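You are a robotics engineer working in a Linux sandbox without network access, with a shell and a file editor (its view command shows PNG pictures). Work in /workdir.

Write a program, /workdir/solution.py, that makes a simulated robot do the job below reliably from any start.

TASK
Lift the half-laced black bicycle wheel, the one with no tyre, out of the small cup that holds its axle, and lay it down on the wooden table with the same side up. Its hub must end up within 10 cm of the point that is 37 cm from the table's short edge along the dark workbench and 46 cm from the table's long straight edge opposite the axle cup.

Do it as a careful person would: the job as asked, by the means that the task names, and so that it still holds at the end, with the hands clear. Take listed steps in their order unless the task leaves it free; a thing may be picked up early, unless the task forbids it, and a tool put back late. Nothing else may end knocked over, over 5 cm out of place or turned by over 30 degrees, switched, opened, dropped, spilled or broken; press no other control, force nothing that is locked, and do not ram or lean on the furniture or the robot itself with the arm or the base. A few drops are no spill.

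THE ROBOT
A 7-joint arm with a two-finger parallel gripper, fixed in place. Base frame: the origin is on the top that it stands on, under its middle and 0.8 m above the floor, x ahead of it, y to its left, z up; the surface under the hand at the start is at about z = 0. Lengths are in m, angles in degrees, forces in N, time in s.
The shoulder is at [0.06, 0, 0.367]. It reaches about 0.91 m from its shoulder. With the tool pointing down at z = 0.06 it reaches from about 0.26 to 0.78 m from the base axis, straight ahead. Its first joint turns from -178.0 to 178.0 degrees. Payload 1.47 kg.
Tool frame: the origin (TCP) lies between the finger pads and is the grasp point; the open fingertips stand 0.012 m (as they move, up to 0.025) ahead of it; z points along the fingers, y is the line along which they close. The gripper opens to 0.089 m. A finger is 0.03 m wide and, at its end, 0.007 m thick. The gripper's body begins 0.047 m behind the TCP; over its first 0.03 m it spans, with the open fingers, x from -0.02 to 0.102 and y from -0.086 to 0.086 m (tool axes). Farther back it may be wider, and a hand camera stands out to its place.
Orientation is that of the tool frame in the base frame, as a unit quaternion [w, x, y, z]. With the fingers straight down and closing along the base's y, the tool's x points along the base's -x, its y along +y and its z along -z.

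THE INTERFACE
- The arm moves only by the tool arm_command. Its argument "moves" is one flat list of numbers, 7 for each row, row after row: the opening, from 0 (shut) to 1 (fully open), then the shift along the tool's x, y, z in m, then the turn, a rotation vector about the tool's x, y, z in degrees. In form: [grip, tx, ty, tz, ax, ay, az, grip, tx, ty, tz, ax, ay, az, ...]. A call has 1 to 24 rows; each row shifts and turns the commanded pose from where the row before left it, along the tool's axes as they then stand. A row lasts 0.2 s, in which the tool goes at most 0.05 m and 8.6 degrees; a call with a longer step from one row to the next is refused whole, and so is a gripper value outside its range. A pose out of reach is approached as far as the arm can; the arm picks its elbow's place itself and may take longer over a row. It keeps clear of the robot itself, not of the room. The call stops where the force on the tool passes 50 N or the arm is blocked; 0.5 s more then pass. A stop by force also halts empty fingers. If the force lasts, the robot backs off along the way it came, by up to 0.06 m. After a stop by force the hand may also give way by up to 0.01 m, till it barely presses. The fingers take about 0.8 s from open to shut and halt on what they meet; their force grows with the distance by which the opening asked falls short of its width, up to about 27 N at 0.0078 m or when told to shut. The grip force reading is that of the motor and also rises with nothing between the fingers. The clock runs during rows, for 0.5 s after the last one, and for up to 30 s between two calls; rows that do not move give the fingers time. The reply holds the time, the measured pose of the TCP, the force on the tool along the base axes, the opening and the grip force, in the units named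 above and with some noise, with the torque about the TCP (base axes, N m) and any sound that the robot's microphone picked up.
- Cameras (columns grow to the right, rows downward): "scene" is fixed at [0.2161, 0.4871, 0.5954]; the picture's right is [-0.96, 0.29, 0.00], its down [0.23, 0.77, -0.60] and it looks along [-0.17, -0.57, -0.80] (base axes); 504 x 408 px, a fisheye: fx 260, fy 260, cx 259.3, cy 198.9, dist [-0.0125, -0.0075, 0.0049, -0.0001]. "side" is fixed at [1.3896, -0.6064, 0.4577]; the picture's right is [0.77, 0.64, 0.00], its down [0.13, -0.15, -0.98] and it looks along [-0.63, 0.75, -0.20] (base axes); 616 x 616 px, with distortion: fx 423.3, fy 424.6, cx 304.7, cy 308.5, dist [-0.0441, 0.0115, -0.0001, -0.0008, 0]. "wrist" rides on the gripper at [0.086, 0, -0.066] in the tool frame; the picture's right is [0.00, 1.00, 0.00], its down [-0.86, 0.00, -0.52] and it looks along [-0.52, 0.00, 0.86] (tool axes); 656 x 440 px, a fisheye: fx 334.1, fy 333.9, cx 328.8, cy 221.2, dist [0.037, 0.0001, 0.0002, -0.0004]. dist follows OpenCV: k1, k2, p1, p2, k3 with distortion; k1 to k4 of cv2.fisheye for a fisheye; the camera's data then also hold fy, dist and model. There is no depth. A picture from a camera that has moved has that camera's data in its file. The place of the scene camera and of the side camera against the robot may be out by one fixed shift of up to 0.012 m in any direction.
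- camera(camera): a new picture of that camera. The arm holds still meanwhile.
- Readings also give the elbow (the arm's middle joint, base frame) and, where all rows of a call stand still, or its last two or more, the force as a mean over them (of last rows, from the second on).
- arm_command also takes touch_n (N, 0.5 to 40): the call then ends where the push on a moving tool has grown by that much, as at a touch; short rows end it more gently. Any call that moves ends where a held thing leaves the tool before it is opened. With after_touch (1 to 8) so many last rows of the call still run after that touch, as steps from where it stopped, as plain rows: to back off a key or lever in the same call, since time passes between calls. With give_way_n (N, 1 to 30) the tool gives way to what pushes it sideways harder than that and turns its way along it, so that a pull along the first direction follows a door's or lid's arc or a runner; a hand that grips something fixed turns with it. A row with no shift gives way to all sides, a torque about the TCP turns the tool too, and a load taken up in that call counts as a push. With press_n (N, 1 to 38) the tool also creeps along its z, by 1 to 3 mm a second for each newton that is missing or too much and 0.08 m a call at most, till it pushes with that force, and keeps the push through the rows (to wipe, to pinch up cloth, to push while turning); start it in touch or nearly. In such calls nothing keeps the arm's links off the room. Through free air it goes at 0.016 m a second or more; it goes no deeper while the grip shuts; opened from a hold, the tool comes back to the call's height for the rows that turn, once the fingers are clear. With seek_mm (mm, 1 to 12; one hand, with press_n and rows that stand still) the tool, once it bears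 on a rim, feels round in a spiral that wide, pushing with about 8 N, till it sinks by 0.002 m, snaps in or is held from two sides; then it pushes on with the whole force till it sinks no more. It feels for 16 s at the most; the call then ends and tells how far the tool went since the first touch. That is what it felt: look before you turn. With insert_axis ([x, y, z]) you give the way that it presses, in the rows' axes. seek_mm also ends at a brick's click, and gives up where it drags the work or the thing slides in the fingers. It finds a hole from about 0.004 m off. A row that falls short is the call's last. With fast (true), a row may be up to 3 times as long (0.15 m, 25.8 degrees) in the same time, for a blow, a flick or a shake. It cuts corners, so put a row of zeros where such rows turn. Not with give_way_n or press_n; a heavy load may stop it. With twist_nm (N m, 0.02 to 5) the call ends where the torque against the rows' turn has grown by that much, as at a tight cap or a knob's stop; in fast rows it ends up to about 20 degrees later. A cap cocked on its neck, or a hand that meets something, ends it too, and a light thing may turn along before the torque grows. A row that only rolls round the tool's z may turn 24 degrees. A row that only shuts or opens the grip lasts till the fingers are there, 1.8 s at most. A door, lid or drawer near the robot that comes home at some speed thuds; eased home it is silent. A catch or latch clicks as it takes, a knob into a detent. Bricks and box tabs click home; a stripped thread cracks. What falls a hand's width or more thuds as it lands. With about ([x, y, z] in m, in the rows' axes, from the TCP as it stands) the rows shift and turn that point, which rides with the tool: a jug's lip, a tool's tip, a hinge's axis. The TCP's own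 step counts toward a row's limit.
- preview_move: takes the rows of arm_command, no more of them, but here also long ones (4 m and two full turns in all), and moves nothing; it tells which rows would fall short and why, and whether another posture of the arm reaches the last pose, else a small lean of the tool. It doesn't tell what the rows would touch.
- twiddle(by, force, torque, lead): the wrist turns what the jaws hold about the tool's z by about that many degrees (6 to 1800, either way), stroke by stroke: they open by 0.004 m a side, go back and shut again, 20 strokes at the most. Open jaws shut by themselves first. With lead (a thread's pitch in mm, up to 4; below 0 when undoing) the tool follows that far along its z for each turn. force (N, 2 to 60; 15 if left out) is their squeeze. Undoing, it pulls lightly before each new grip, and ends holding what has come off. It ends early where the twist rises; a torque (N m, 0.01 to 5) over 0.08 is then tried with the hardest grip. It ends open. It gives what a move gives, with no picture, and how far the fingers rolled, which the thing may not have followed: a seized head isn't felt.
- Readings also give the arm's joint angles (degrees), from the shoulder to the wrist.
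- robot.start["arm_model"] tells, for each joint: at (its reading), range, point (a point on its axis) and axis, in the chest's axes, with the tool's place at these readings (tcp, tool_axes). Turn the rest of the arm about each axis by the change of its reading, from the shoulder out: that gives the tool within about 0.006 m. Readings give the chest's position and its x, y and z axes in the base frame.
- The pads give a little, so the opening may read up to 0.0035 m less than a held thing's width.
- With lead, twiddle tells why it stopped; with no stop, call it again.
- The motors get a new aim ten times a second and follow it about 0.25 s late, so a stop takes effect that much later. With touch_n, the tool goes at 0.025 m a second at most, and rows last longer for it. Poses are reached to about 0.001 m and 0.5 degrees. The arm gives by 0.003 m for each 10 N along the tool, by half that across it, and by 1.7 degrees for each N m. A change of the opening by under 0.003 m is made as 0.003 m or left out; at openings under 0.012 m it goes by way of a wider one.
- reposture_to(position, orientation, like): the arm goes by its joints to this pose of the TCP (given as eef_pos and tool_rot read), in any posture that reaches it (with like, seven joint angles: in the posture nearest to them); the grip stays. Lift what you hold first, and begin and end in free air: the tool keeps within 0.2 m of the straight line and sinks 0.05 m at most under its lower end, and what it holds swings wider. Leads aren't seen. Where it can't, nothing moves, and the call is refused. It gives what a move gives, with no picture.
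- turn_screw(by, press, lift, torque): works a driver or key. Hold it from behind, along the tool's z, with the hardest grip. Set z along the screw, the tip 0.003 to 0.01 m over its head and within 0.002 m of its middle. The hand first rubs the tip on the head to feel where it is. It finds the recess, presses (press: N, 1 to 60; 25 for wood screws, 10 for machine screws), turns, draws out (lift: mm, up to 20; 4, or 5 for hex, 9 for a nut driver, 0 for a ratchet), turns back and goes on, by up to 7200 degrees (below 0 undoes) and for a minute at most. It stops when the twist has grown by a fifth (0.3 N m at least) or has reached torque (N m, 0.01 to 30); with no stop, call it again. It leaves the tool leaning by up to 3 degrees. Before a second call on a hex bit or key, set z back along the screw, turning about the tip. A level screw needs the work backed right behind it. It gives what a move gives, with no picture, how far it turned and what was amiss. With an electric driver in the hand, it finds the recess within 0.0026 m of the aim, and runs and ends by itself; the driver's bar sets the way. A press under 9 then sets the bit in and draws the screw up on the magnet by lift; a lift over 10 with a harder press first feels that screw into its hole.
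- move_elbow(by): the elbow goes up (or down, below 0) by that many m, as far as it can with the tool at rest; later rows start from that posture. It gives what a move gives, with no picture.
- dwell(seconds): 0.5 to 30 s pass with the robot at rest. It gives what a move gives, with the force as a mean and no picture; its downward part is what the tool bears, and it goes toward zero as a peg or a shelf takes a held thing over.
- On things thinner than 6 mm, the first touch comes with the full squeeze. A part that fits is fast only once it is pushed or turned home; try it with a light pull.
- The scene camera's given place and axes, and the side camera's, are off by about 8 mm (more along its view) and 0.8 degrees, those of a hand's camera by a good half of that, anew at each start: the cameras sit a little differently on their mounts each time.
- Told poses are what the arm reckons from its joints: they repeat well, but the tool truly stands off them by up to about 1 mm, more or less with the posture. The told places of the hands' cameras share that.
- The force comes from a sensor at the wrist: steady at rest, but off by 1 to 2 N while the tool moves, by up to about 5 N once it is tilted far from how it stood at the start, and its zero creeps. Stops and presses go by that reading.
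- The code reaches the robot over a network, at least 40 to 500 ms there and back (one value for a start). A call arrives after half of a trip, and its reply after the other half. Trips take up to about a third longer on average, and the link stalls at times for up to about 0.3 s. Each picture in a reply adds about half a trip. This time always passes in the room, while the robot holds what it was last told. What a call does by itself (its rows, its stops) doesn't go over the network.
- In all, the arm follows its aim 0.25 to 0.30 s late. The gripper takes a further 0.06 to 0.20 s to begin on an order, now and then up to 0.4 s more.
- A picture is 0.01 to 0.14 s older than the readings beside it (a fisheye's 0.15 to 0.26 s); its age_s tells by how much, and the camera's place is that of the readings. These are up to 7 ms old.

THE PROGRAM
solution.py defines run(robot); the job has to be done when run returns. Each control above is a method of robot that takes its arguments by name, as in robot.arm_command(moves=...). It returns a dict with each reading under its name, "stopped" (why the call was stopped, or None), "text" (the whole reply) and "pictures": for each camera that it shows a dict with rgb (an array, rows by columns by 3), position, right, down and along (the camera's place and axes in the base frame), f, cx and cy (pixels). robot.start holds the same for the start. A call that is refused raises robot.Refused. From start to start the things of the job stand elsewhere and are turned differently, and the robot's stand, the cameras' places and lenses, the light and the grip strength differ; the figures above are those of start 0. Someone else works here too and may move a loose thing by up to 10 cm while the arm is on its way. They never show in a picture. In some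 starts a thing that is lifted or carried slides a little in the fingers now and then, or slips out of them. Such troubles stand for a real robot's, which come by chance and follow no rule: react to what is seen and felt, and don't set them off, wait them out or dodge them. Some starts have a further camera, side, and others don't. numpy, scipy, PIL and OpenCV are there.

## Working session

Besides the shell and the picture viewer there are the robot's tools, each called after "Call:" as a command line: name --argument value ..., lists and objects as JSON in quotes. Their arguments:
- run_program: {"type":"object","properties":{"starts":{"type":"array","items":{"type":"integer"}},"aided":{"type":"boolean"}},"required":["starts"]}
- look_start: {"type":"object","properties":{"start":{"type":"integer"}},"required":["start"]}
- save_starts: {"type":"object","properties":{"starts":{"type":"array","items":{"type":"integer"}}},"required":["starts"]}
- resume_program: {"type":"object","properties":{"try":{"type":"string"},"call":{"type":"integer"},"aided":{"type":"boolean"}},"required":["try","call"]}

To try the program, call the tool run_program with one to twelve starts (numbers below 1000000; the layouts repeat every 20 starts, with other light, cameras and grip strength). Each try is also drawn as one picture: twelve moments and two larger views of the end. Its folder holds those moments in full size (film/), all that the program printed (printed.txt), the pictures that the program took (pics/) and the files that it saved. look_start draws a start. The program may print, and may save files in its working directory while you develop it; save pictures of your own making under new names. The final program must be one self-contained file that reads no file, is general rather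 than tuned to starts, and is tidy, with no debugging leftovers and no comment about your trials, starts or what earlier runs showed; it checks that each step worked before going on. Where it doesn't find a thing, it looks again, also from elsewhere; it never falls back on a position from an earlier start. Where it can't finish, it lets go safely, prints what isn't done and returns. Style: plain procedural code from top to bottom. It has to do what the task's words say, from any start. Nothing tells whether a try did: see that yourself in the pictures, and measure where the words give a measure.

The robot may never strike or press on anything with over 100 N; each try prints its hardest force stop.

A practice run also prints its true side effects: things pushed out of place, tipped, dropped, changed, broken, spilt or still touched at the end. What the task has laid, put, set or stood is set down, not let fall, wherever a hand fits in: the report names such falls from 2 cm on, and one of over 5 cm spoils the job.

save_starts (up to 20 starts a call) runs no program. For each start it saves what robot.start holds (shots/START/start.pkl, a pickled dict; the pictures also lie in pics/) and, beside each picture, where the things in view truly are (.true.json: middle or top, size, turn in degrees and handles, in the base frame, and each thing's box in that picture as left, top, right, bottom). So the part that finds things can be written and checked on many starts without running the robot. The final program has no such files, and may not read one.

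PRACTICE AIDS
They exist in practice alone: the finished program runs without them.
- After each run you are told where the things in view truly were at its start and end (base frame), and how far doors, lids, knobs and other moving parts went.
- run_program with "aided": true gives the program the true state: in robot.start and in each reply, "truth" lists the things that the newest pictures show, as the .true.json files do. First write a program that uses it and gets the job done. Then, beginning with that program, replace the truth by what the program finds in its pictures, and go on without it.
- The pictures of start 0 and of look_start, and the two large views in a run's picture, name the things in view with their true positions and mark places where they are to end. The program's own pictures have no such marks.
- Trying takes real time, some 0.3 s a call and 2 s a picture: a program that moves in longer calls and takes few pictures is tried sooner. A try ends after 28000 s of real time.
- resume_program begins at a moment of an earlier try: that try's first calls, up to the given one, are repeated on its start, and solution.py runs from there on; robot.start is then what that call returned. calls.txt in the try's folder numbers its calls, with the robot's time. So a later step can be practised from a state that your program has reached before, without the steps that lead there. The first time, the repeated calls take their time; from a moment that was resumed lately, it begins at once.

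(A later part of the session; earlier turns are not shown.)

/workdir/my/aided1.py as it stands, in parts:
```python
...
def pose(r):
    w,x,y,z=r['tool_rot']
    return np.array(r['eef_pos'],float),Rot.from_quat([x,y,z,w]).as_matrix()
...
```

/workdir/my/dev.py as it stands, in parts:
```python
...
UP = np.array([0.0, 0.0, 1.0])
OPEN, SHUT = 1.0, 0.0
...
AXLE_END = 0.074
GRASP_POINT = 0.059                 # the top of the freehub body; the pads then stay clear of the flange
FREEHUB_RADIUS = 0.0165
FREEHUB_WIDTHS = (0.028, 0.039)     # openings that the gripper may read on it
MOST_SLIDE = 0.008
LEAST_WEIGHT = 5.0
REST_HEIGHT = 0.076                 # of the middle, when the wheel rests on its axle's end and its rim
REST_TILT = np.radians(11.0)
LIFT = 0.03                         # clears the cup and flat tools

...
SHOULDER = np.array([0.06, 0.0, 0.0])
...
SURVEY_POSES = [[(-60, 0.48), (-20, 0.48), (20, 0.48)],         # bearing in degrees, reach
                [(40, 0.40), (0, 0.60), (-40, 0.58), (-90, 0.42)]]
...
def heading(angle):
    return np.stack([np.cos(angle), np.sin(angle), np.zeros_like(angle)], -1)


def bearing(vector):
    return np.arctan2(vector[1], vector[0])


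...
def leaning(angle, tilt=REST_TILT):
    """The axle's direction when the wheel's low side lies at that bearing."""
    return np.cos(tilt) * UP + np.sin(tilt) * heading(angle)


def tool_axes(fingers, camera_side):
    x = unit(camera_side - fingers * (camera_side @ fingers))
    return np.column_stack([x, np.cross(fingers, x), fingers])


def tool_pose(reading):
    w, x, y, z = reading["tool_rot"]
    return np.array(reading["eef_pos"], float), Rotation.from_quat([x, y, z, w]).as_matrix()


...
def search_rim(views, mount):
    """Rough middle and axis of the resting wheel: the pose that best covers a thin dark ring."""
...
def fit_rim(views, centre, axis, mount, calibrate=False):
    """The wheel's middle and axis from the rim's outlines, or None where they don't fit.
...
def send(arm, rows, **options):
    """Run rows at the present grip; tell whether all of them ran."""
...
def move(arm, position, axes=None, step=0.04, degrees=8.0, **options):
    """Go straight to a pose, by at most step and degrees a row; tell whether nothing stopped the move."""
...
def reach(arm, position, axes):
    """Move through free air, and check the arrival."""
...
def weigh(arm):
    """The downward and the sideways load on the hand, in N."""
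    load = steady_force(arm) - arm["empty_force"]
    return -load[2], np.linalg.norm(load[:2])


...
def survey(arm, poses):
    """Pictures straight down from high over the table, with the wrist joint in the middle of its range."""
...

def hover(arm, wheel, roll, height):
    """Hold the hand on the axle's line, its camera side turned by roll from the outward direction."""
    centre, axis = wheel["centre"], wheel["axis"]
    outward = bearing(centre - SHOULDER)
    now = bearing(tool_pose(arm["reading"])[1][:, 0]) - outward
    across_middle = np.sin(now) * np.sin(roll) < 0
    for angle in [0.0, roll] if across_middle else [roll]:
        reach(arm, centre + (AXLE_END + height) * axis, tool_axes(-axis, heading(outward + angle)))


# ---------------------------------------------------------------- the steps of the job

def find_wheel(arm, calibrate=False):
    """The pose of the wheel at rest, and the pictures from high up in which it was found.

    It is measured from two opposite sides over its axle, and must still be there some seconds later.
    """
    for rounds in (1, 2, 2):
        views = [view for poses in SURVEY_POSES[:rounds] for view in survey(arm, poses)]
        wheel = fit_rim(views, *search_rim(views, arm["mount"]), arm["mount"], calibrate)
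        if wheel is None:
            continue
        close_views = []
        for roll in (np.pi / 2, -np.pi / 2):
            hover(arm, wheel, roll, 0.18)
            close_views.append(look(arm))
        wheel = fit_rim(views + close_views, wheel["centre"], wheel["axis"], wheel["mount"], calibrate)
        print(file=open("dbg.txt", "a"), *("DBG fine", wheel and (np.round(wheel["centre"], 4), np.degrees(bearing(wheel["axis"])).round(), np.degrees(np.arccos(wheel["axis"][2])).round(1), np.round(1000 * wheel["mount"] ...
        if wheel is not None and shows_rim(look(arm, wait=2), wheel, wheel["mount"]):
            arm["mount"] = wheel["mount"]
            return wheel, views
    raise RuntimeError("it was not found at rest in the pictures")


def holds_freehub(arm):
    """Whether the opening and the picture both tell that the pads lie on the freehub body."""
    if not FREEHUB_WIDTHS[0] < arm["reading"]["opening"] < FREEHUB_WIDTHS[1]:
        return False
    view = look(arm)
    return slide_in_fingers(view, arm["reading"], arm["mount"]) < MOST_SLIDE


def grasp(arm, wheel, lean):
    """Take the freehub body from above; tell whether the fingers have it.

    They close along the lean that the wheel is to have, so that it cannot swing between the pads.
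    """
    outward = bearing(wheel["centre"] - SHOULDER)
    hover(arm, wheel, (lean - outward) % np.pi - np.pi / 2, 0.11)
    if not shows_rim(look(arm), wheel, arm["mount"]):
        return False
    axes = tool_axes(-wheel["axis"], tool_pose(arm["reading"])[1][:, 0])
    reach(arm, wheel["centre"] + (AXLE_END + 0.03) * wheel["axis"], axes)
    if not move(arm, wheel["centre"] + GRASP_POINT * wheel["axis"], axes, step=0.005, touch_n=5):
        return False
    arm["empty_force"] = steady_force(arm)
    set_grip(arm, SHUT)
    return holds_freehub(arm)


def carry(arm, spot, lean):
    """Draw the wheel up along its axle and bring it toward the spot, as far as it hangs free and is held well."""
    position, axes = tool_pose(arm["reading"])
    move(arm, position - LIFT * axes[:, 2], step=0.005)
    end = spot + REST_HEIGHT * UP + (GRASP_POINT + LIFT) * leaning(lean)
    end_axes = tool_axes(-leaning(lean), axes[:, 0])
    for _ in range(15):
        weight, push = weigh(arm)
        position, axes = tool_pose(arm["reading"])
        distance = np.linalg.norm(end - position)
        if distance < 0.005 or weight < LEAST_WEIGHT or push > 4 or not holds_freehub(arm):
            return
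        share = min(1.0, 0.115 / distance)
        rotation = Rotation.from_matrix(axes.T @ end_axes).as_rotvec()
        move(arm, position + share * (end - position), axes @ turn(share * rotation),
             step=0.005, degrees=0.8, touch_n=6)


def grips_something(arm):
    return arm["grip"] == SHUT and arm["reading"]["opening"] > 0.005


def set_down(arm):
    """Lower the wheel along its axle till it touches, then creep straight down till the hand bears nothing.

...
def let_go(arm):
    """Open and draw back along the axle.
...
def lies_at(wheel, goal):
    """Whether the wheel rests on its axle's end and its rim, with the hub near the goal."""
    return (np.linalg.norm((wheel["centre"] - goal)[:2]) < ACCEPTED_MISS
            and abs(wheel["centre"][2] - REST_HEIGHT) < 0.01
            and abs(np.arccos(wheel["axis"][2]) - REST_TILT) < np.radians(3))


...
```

View /workdir/runs/017_start36/film.png

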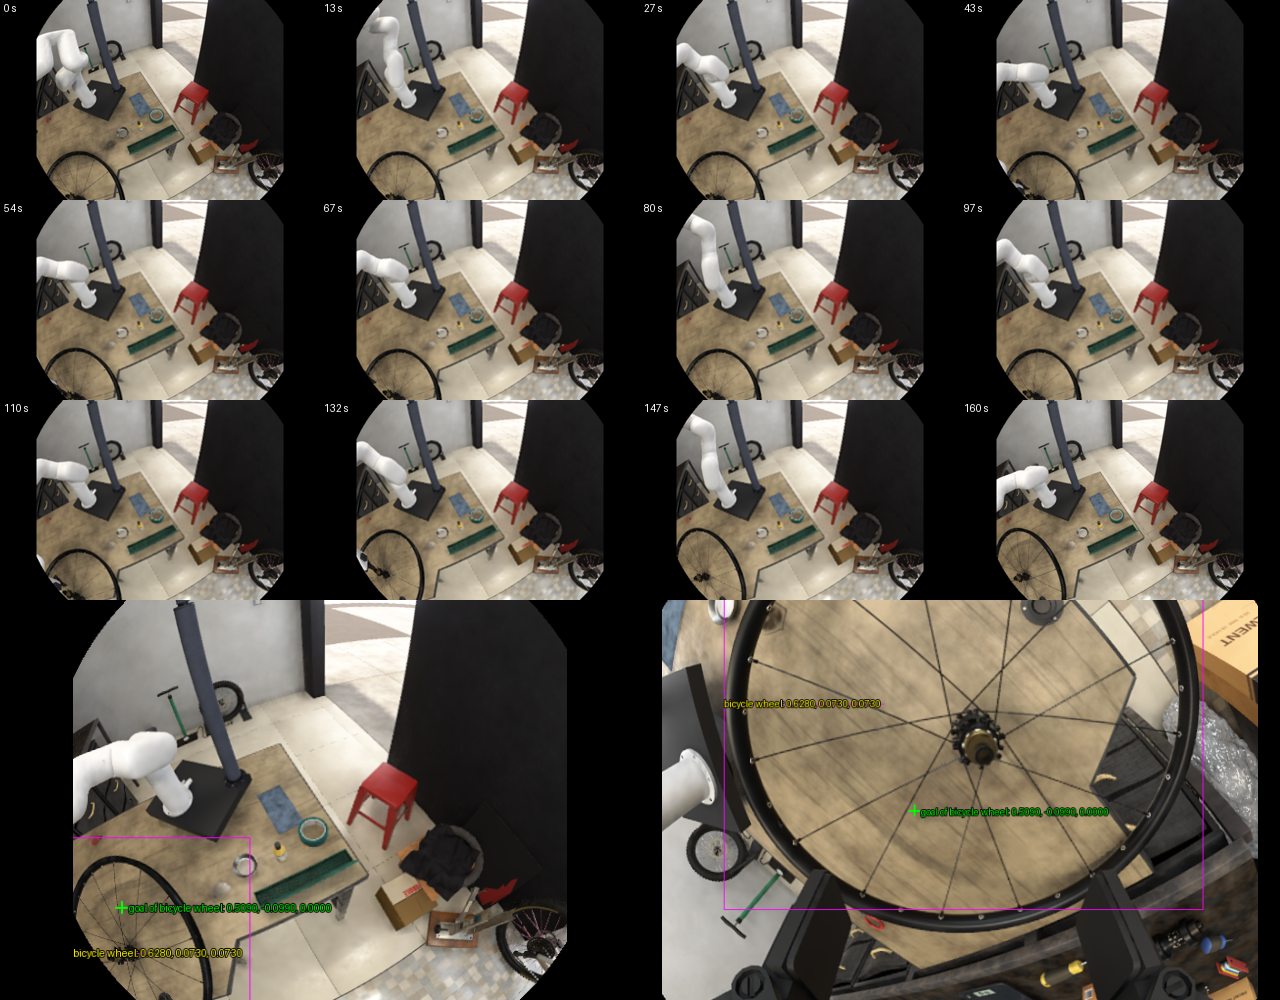

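```bash
cd /workdir && cp my/dev.py solution.py && cat >> solution.py <<'EOF'


def run(robot):
    arm = {"robot": robot, "reading": robot.start, "grip": OPEN, "mount": np.array([1,-4,8,7,-11,1])/1000, "empty_force": np.zeros(3)}
    views = survey(arm, SURVEY_POSES[0])
    rough = search_rim(views, arm["mount"]); print(rough)
    wheel = fit_rim(views, *rough, arm["mount"]); print(wheel, np.degrees(np.arccos(wheel["axis"][2])))
    print([t for t in robot.camera(camera="wrist")["truth"] if "wheel" in t["name"]])
    for roll in (np.pi / 2, -np.pi / 2):
        try:
            hover(arm, wheel, roll, 0.18)
        except RuntimeError as e:
            print(e)
        print(arm["reading"]["text"])
EOF
```

```text
(no output)
```

Call:
resume_program --try "runs/017_start36" --call 83 --aided true

```text
start 36: the program ran to its end; ended at 162 s after 15 calls; force stops 0; side effects: bicycle wheel was let fall 3 cm into its place; picture: runs/018_start36/film.png
truly, at the start (base frame, m): bicycle wheel middle [0.69, 0.221, 0.077], turned -64.0 degrees; lacing table top [0.262, 0.007, 0.0], turned -45.0 degrees
truly, at the end (base frame, m): bicycle wheel middle [0.628, 0.073, 0.073], turned -63.0 degrees; lacing table top [0.262, 0.007, 0.0], turned -45.0 degrees
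(array([0.62 , 0.068, 0.076]), array([0.16524544, 0.0954045 , 0.98162718]))
{'centre': array([0.63027996, 0.0722296 , 0.07271504]), 'axis': array([0.27498937, 0.09543578, 0.95669894]), 'mount': array([ 0.001, -0.004,  0.008,  0.007, -0.011,  0.001])} 16.92258144642999
[{'name': 'bicycle wheel', 'centre': [0.628, 0.073, 0.073], 'size': [0.635, 0.635, 0.148], 'yaw': -63.0, 'tilt': 17, 'foot_top_z': [-0.104, 0.25]}]
the arm did not get to [0.7  0.1  0.32]
time_s: 159.3
eef_pos: [0.6756, 0.1072, 0.3537]
tool_rot: [-0.073, 0.713, 0.694, -0.075]
force: [-0.1, 0.2, 0.3]
torque: [-0.03, -0.03, 0.01]
opening: 0.0888
grasp_force: 0.0
joint angles: [4.0, 59.3, 26.0, 21.7, -19.5, 112.4, -74.1]
elbow: [0.334, 0.042, 0.476]
out of reach, approached as far as the arm can: row 1 (row 1: the arm is stretched; short by 0.022 m and 5.0 degrees)
joints allow a turn about the tool's z of: [260.0, -100.0]
chest position: [0.0, -0.0001, 0.3672]
chest axes: [[1.0, 0.0, 0.0], [0.0, 1.0, 0.0], [0.0, 0.0, 1.0]]
the arm did not get to [0.7  0.1  0.32]
time_s: 161.9
eef_pos: [0.6789, 0.1042, 0.3409]
tool_rot: [-0.041, 0.837, 0.536, -0.099]
force: [-0.1, 0.1, -0.3]
torque: [-0.01, -0.02, 0.01]
opening: 0.0888
grasp_force: 0.1
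joint angles: [7.4, 59.7, 10.9, 21.8, -9.2, 111.1, -53.7]
elbow: [0.335, 0.0459, 0.47]
out of reach, approached as far as the arm can: row 2 (row 2: the arm is stretched; short by 0.003 m and 4.0 degrees)
joints allow a turn about the tool's z of: [230.0, -120.0]
chest position: [0.0, -0.0001, 0.3672]
chest axes: [[1.0, 0.0, 0.0], [0.0, 1.0, 0.0], [0.0, 0.0, 1.0]]
```

```bash
cd /workdir && cp my/dev.py my/v4.py && python - <<'EOF'
s=open('my/dev.py').read()
def cut(a,b,new=''):
    global s
    assert s.count(a)==1,(s.count(a),a)
    i=s.index(a); j=s.index(b,i+1)
    s=s[:i]+new+s[j:]
def rep(a,b):
    global s
    assert s.count(a)==1,(s.count(a),a)
    s=s.replace(a,b)
cut('def hover(','# ---------------------------------------------------------------- the steps','''def hover(arm, centre, roll, height):
    """Point the hand at the hub from the robot's side, its camera turned by roll from the outward direction."""
    outward = bearing(centre - SHOULDER)
    toward_hand = leaning(outward + np.pi)
    now = bearing(tool_pose(arm["reading"])[1][:, 0]) - outward
    across_middle = np.sin(now) * np.sin(roll) < 0
    for angle in [0.0, roll] if across_middle else [roll]:
        reach(arm, centre + (AXLE_END + height) * toward_hand, tool_axes(-toward_hand, heading(outward + angle)))


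''')
rep('hover(arm, wheel, roll, 0.18)','hover(arm, wheel["centre"], roll, 0.18)')
rep('hover(arm, wheel, (lean','hover(arm, wheel["centre"], (lean')
rep('It is measured from two opposite sides over its axle,','It is measured from two opposite sides over its hub,')
rep('GRASP_POINT = 0.059                 # the top of the freehub body; the pads then stay clear of the flange','GRASP_POINT = 0.061                 # just over the freehub body; the fingertips then stay clear of the flange')
rep('MOST_SLIDE = 0.008','MOST_SLIDE = 0.010')
rep('LIFT = 0.03                         #','LIFT = 0.025                        #')
cut('def carry(','def grips_something(','''def carry(arm, spot, lean):
    """Draw the wheel up along its axle, give it its lean and bring it low over the table to the spot.

    Stop early where it no longer hangs free or is no longer held well.
    """
    position, axes = tool_pose(arm["reading"])
    move(arm, position - LIFT * axes[:, 2], step=0.005)
    end = spot + REST_HEIGHT * UP + (GRASP_POINT + LIFT) * leaning(lean)
    end_axes = tool_axes(-leaning(lean), axes[:, 0])
    for _ in range(15):
        weight, push = weigh(arm)
        position, axes = tool_pose(arm["reading"])
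        distance = np.linalg.norm(end - position)
        if distance < 0.005 or weight < LEAST_WEIGHT or push > 4 or not holds_freehub(arm):
            return
        swing = axes[:, 2] - end_axes[:, 2]
        if np.linalg.norm(swing) > np.radians(3):
            target = position + (GRASP_POINT + AXLE_END) * swing
        else:
            target = np.append((position + min(1.0, 0.115 / distance) * (end - position))[:2], end[2])
        move(arm, target, end_axes, step=0.005, degrees=0.8, touch_n=6)


''')
rep('''        position, axes = tool_pose(arm["reading"])
        downhill = -np.sign(axes[2, 1]) * axes[:, 1]
        move(arm, position + 0.01 * downhill, step=0.001, touch_n=3)
''','''        send(arm, [[0, 0, -0.004, 0, 0, 0]])
        position, axes = tool_pose(arm["reading"])
        downhill = -np.sign(axes[2, 1]) * axes[:, 1]
        move(arm, position + 0.01 * downhill, step=0.001, touch_n=3)
''')
open('my/dev.py','w').write(s)
EOF
cp my/dev.py solution.py && cat >> solution.py <<'EOF'


def run(robot):
    arm = {"robot": robot, "reading": robot.start, "grip": OPEN, "mount": np.array([1,-4,8,7,-11,1])/1000, "empty_force": np.zeros(3)}
    spot = np.array([0.5138, -0.0904, 0]); lean = np.radians(-135)
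    wheel, _ = find_wheel(arm)
    for _ in range(4):
        if grasp(arm, wheel, lean):
            carry(arm, spot, lean)
        laid = set_down(arm)
        let_go(arm)
        wheel, _ = find_wheel(arm)
        print(laid, lies_at(wheel, spot))
        if laid and lies_at(wheel, spot):
            return
EOF
```

```text
(no output)
```

Call:
resume_program --try "runs/017_start36" --call 83 --aided true

```text
start 36: the program ran to its end; ended at 268 s after 76 calls; force stops 0; side effects: none; picture: runs/019_start36/film.png
truly, at the start (base frame, m): bicycle wheel middle [0.69, 0.221, 0.077], turned -64.0 degrees; lacing table top [0.262, 0.007, 0.0], turned -45.0 degrees
truly, at the end (base frame, m): bicycle wheel middle [0.518, -0.094, 0.074], turned -65.0 degrees; lacing table top [0.262, 0.007, 0.0], turned -45.0 degrees
True True
```

```bash
cd /workdir && cat > my/show.sh <<'EOF'
for s in "$@"; do echo == $s; sed -E 's/DBG //; s/array//g; s/np.float64//g; s/; the commanded pose.*(got|one) \[/ [/; s/the force on the tool changed by as much as was asked/touch/; s/ None$//' runs/$s/dbg.txt | cut -c1-130; done
EOF
bash my/show.sh 019_start36
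cp my/dev.py solution.py && cat >> solution.py <<'EOF'


_leaning, _carry = leaning, carry
def carry(arm, spot, lean):
    global leaning
    leaning = lambda a: _leaning(a, np.radians(8.2))
    _carry(arm, spot, lean)
    leaning = _leaning
EOF
```

```text
== 019_start36
fine (([0.6302, 0.0722, 0.0723]), (19.0), (17.1), ([  1.,  -4.,   8.,   7., -11.,   1.]))
shows 100 116 [0.5 0.5]
shows 51 51 [0.  0.5]
weigh 179.6 [0.6473, 0.0777, 0.1295] [-0.3, 0.1, 0.2] [-0.01, -0.06, 0.02] 0.0888 0.0
slide 0.0 28.9
weigh 186.3 [0.6544, 0.0799, 0.153] [-0.1, 0.0, -8.7] [0.03, -0.17, 0.0] 0.0349 27.2
slide -0.001 29.2
weigh 197.7 [0.5984, 0.0476, 0.157] [-0.1, 0.1, -8.4] [-0.09, 0.04, -0.01] 0.0349 27.4
slide -0.001 30.9
weigh 205.8 [0.5368, -0.0496, 0.1607] [-0.1, -0.1, -8.4] [-0.07, 0.06, 0.0] 0.0349 26.8
slide 0.002 31.9
weigh 212.2 [0.5027, -0.1022, 0.1606] [-0.2, -0.1, -8.4] [-0.08, 0.04, 0.0] 0.0349 26.7
weigh 213.4 [0.5027, -0.1022, 0.1607] [-0.1, 0.1, -8.5] [-0.1, 0.04, -0.01] 0.0349 27.1
stop stopped in row 15: touch [0.5064, -0.0986, 0.1362] [0.1, 0.2, -8.1] 0.0349
weigh 218.4 [0.5067, -0.0986, 0.1362] [0.3, 0.2, -6.2] [-0.18, 0.13, -0.02] 0.0344 26.6
weigh 220.6 [0.5066, -0.0987, 0.1363] [0.7, 0.3, -3.2] [-0.11, -0.04, 0.02] 0.0344 27.0
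weigh 222.7 [0.5068, -0.0989, 0.1363] [-0.3, 0.0, 2.9] [-0.03, -0.04, -0.02] 0.0344 26.5
stop stopped in row 4: touch [0.5051, -0.0992, 0.1369] [0.6, 1.3, 0.8] 0.0396
nudge 0.6 [0.8 0.9 0.7]
fine (([ 0.5213, -0.0942,  0.0738]), (-105.0), (10.4), ([  1.,  -4.,   8.,   7., -11.,   1.]))
shows 82 112 [0.5  4.75]
```

Call:
run_program --starts '[43,58,41,42,44,45,46,48,49,50]' --aided true

```text
start 43: the program ran to its end; ended at 142 s after 77 calls; force stops 0; side effects: none; picture: runs/020_start43/film.png
truly, at the start (base frame, m): bicycle wheel middle [0.69, 0.15, 0.077], turned -64.0 degrees; lacing table top [0.262, -0.064, 0.0], turned -45.0 degrees; nipple dish middle [0.163, 0.248, 0.011], turned -45.0 degrees; bottle cap middle [0.092, 0.347, 0.089], turned -45.0 degrees
truly, at the end (base frame, m): bicycle wheel middle [0.512, -0.171, 0.074], turned -65.0 degrees; lacing table top [0.262, -0.064, 0.0], turned -45.0 degrees
Done: the wheel lies on the table, its hub 0.7 cm from the goal.

start 58: the program ran to its end; ended at 142 s after 77 calls; force stops 0; side effects: none; picture: runs/020_start58/film.png
truly, at the start (base frame, m): bicycle wheel middle [0.761, 0.15, 0.077], turned -64.0 degrees; lacing table top [0.332, -0.064, 0.0], turned -45.0 degrees; nipple dish middle [0.233, 0.248, 0.011], turned -45.0 degrees
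truly, at the end (base frame, m): bicycle wheel middle [0.584, -0.166, 0.074], turned -64.0 degrees; lacing table top [0.332, -0.064, 0.0], turned -45.0 degrees
Done: the wheel lies on the table, its hub 0.3 cm from the goal.

start 41: the program ran to its end; ended at 121 s after 79 calls; force stops 0; side effects: none; picture: runs/020_start41/film.png
truly, at the start (base frame, m): bicycle wheel middle [0.69, 0.15, 0.077], turned -64.0 degrees; lacing table top [0.262, -0.064, 0.0], turned -45.0 degrees
truly, at the end (base frame, m): bicycle wheel middle [0.511, -0.162, 0.074], turned -64.0 degrees; lacing table top [0.262, -0.064, 0.0], turned -45.0 degrees
Done: the wheel lies on the table, its hub 0.2 cm from the goal.

start 42: the program ran to its end; ended at 122 s after 79 calls; force stops 0; side effects: none; picture: runs/020_start42/film.png
truly, at the start (base frame, m): bicycle wheel middle [0.655, 0.185, 0.077], turned -64.0 degrees; lacing table top [0.226, -0.028, 0.0], turned -45.0 degrees; bottle cap middle [0.056, 0.382, 0.089], turned -45.0 degrees; nipple dish middle [0.127, 0.283, 0.011], turned -45.0 degrees; oil bottle middle [0.056, 0.382, 0.047], turned -45.0 degrees; spoke box lid middle [0.135, 0.503, 0.058], turned to 115.0 degrees (shut 0.0, open 150.0); spoke box middle [0.109, 0.477, 0.015], turned -45.0 degrees; spare spoke middle [0.099, 0.467, 0.005], turned -139.0 degrees; spare spoke middle [0.106, 0.474, 0.005], turned -139.0 degrees; spare spoke middle [0.113, 0.481, 0.005], turned -139.0 degrees; spare spoke middle [0.12, 0.488, 0.005], turned -139.0 degrees
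truly, at the end (base frame, m): bicycle wheel middle [0.503, -0.123, 0.074], turned -65.0 degrees; lacing table top [0.226, -0.028, 0.0], turned -45.0 degrees
truly, parts that move: spoke box lid turns from 0 (shut) to 150 (open) degrees: 115 at the start, 115 to 115 on the way, 115 at the end
Done: the wheel lies on the table, its hub 2.7 cm from the goal.

start 44: the program ran to its end; ended at 122 s after 73 calls; force stops 0; side effects: none; picture: runs/020_start44/film.png
truly, at the start (base frame, m): bicycle wheel middle [0.655, 0.115, 0.077], turned -64.0 degrees; lacing table top [0.226, -0.099, 0.0], turned -45.0 degrees
truly, at the end (base frame, m): bicycle wheel middle [0.495, -0.195, 0.074], turned -65.0 degrees; lacing table top [0.226, -0.099, 0.0], turned -45.0 degrees
Done: the wheel lies on the table, its hub 1.8 cm from the goal.

start 45: the program ran to its end; ended at 121 s after 79 calls; force stops 0; side effects: none; picture: runs/020_start45/film.png
truly, at the start (base frame, m): bicycle wheel middle [0.69, 0.15, 0.077], turned -64.0 degrees; lacing table top [0.262, -0.064, 0.0], turned -45.0 degrees; nipple dish middle [0.163, 0.248, 0.011], turned -45.0 degrees; bottle cap middle [0.092, 0.347, 0.089], turned -45.0 degrees
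truly, at the end (base frame, m): bicycle wheel middle [0.524, -0.171, 0.074], turned -67.0 degrees; lacing table top [0.262, -0.064, 0.0], turned -45.0 degrees
Done: the wheel lies on the table, its hub 1.5 cm from the goal.

start 46: the program ran to its end; ended at 210 s after 116 calls; force stops 0; side effects: none; picture: runs/020_start46/film.png
truly, at the start (base frame, m): bicycle wheel middle [0.725, 0.115, 0.077], turned -64.0 degrees; lacing table top [0.297, -0.099, 0.0], turned -45.0 degrees
truly, at the end (base frame, m): bicycle wheel middle [0.547, -0.198, 0.074], turned -64.0 degrees; lacing table top [0.297, -0.099, 0.0], turned -45.0 degrees
The wheel has not been laid at its place yet.
Done: the wheel lies on the table, its hub 0.2 cm from the goal.

start 48: the program ran to its end; ended at 172 s after 118 calls; force stops 0; side effects: none; picture: runs/020_start48/film.png
truly, at the start (base frame, m): bicycle wheel middle [0.655, 0.185, 0.077], turned -64.0 degrees; lacing table top [0.226, -0.028, 0.0], turned -45.0 degrees; spoke box lid middle [0.135, 0.503, 0.058], turned to 115.0 degrees (shut 0.0, open 150.0); bottle cap middle [0.056, 0.382, 0.089], turned -45.0 degrees; nipple dish middle [0.127, 0.283, 0.011], turned -45.0 degrees; spoke box middle [0.109, 0.477, 0.015], turned -45.0 degrees; spare spoke middle [0.12, 0.488, 0.005], turned -139.0 degrees; oil bottle middle [0.056, 0.382, 0.047], turned -45.0 degrees; spare spoke middle [0.113, 0.481, 0.005], turned -139.0 degrees; spare spoke middle [0.106, 0.474, 0.005], turned -139.0 degrees; spare spoke middle [0.099, 0.467, 0.005], turned -139.0 degrees
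truly, at the end (base frame, m): bicycle wheel middle [0.499, -0.12, 0.074], turned -65.0 degrees; lacing table top [0.226, -0.028, 0.0], turned -45.0 degrees
truly, parts that move: spoke box lid turns from 0 (shut) to 150 (open) degrees: 115 at the start, 115 to 115 on the way, 115 at the end
The wheel has not been laid at its place yet.
Done: the wheel lies on the table, its hub 2.2 cm from the goal.

start 49: the program ran to its end; ended at 118 s after 75 calls; force stops 0; side effects: none; picture: runs/020_start49/film.png
truly, at the start (base frame, m): bicycle wheel middle [0.619, 0.15, 0.077], turned -64.0 degrees; lacing table top [0.191, -0.064, 0.0], turned -45.0 degrees
truly, at the end (base frame, m): bicycle wheel middle [0.489, -0.158, 0.074], turned -64.0 degrees; lacing table top [0.191, -0.064, 0.0], turned -45.0 degrees
Done: the wheel lies on the table, its hub 4.7 cm from the goal.

start 50: the program ran to its end; ended at 131 s after 77 calls; force stops 0; side effects: none; picture: runs/020_start50/film.png
truly, at the start (base frame, m): bicycle wheel middle [0.69, 0.15, 0.077], turned -64.0 degrees; lacing table top [0.262, -0.064, 0.0], turned -45.0 degrees
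truly, at the end (base frame, m): bicycle wheel middle [0.516, -0.167, 0.074], turned -65.0 degrees; lacing table top [0.262, -0.064, 0.0], turned -45.0 degrees
Done: the wheel lies on the table, its hub 0.7 cm from the goal.
```

```bash
cd /workdir && for d in runs/020_*; do echo == ${d##*start} $(grep slide $d/dbg.txt | awk '{print $3*1000}') '|' $(grep shows $d/dbg.txt | awk '{print $3"/"$4}'); grep -E "nudge|fine" $d/dbg.txt | tail -n +2 | sed -E 's/DBG //; s/array//g; s/np.float64//g' | cut -c1-60; done
```

```text
== 41 2 2 2 2 2 | 108/127 73/86 93/128
nudge 6.5 [ 0.1 -0.4 -0.2]
fine (([ 0.5116, -0.1608,  0.0742]), (-140.0), (10.2), ([ 1.
== 42 0 0 -1 5 4 | 110/129 79/91 96/124
nudge 5.2 [ 0.3 -0.4 -0.2]
fine (([ 0.5053, -0.1231,  0.074 ]), (-112.0), (10.2), ([ 3.
== 43 -1 -1 -1 2 5 | 111/127 89/98 101/128
nudge 6.9 [0.4 2.  0.4]
fine (([ 0.5123, -0.1715,  0.0738]), (-105.0), (10.3), ([  2
== 44 1 0 0 0 | 111/129 80/93 92/127
nudge 7.7 [0.  0.3 0. ]
fine (([ 0.4968, -0.1949,  0.0742]), (-141.0), (10.2), ([-0.
== 45 1 1 7 7 7 | 109/128 68/74 79/107
nudge 1.0 [ 0.2 -0.2 -0.7]
fine (([ 0.5244, -0.1706,  0.0747]), (-78.0), (10.5), ([ 4.,
== 46 2 4 3 4 4 4 | 108/126 71/83 113/127 70/83 91/128
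nudge 5.6 [0.6 0.6 0.3]
fine (([0.725 , 0.1146, 0.0766]), (-136.0), (10.9), ([ 2.,  
nudge 6.5 [ 0.1  0.1 -0.2]
fine (([ 0.5479, -0.1976,  0.0745]), (-140.0), (10.3), ([ 2.
== 48 2 1 2 2 2 2 | 105/128 72/84 112/128 68/80 101/127
nudge 7.1 [0.7 0.4 0. ]
fine (([0.6414, 0.147 , 0.0749]), (-125.0), (10.2), ([-0., -
nudge 2.5 [-0.2  0.   0. ]
fine (([ 0.5009, -0.1201,  0.0752]), (-141.0), (10.4), ([-0.
== 49 1 0 0 0 | 113/129 79/90 84/120
nudge 5.8 [ 0.1  0.9 -0.2]
fine (([ 0.4905, -0.1563,  0.0739]), (-109.0), (10.3), ([ 3.
== 50 2 1 1 2 2 | 113/128 78/86 88/119
nudge 2.6 [0.  0.1 0. ]
fine (([ 0.5165, -0.1666,  0.0743]), (-116.0), (10.4), ([ 3.
== 58 1 0 0 1 0 | 112/130 74/85 95/126
nudge 6.5 [0.4 0.7 0.6]
fine (([ 0.5859, -0.1662,  0.0743]), (-140.0), (10.1), ([ 0.
```

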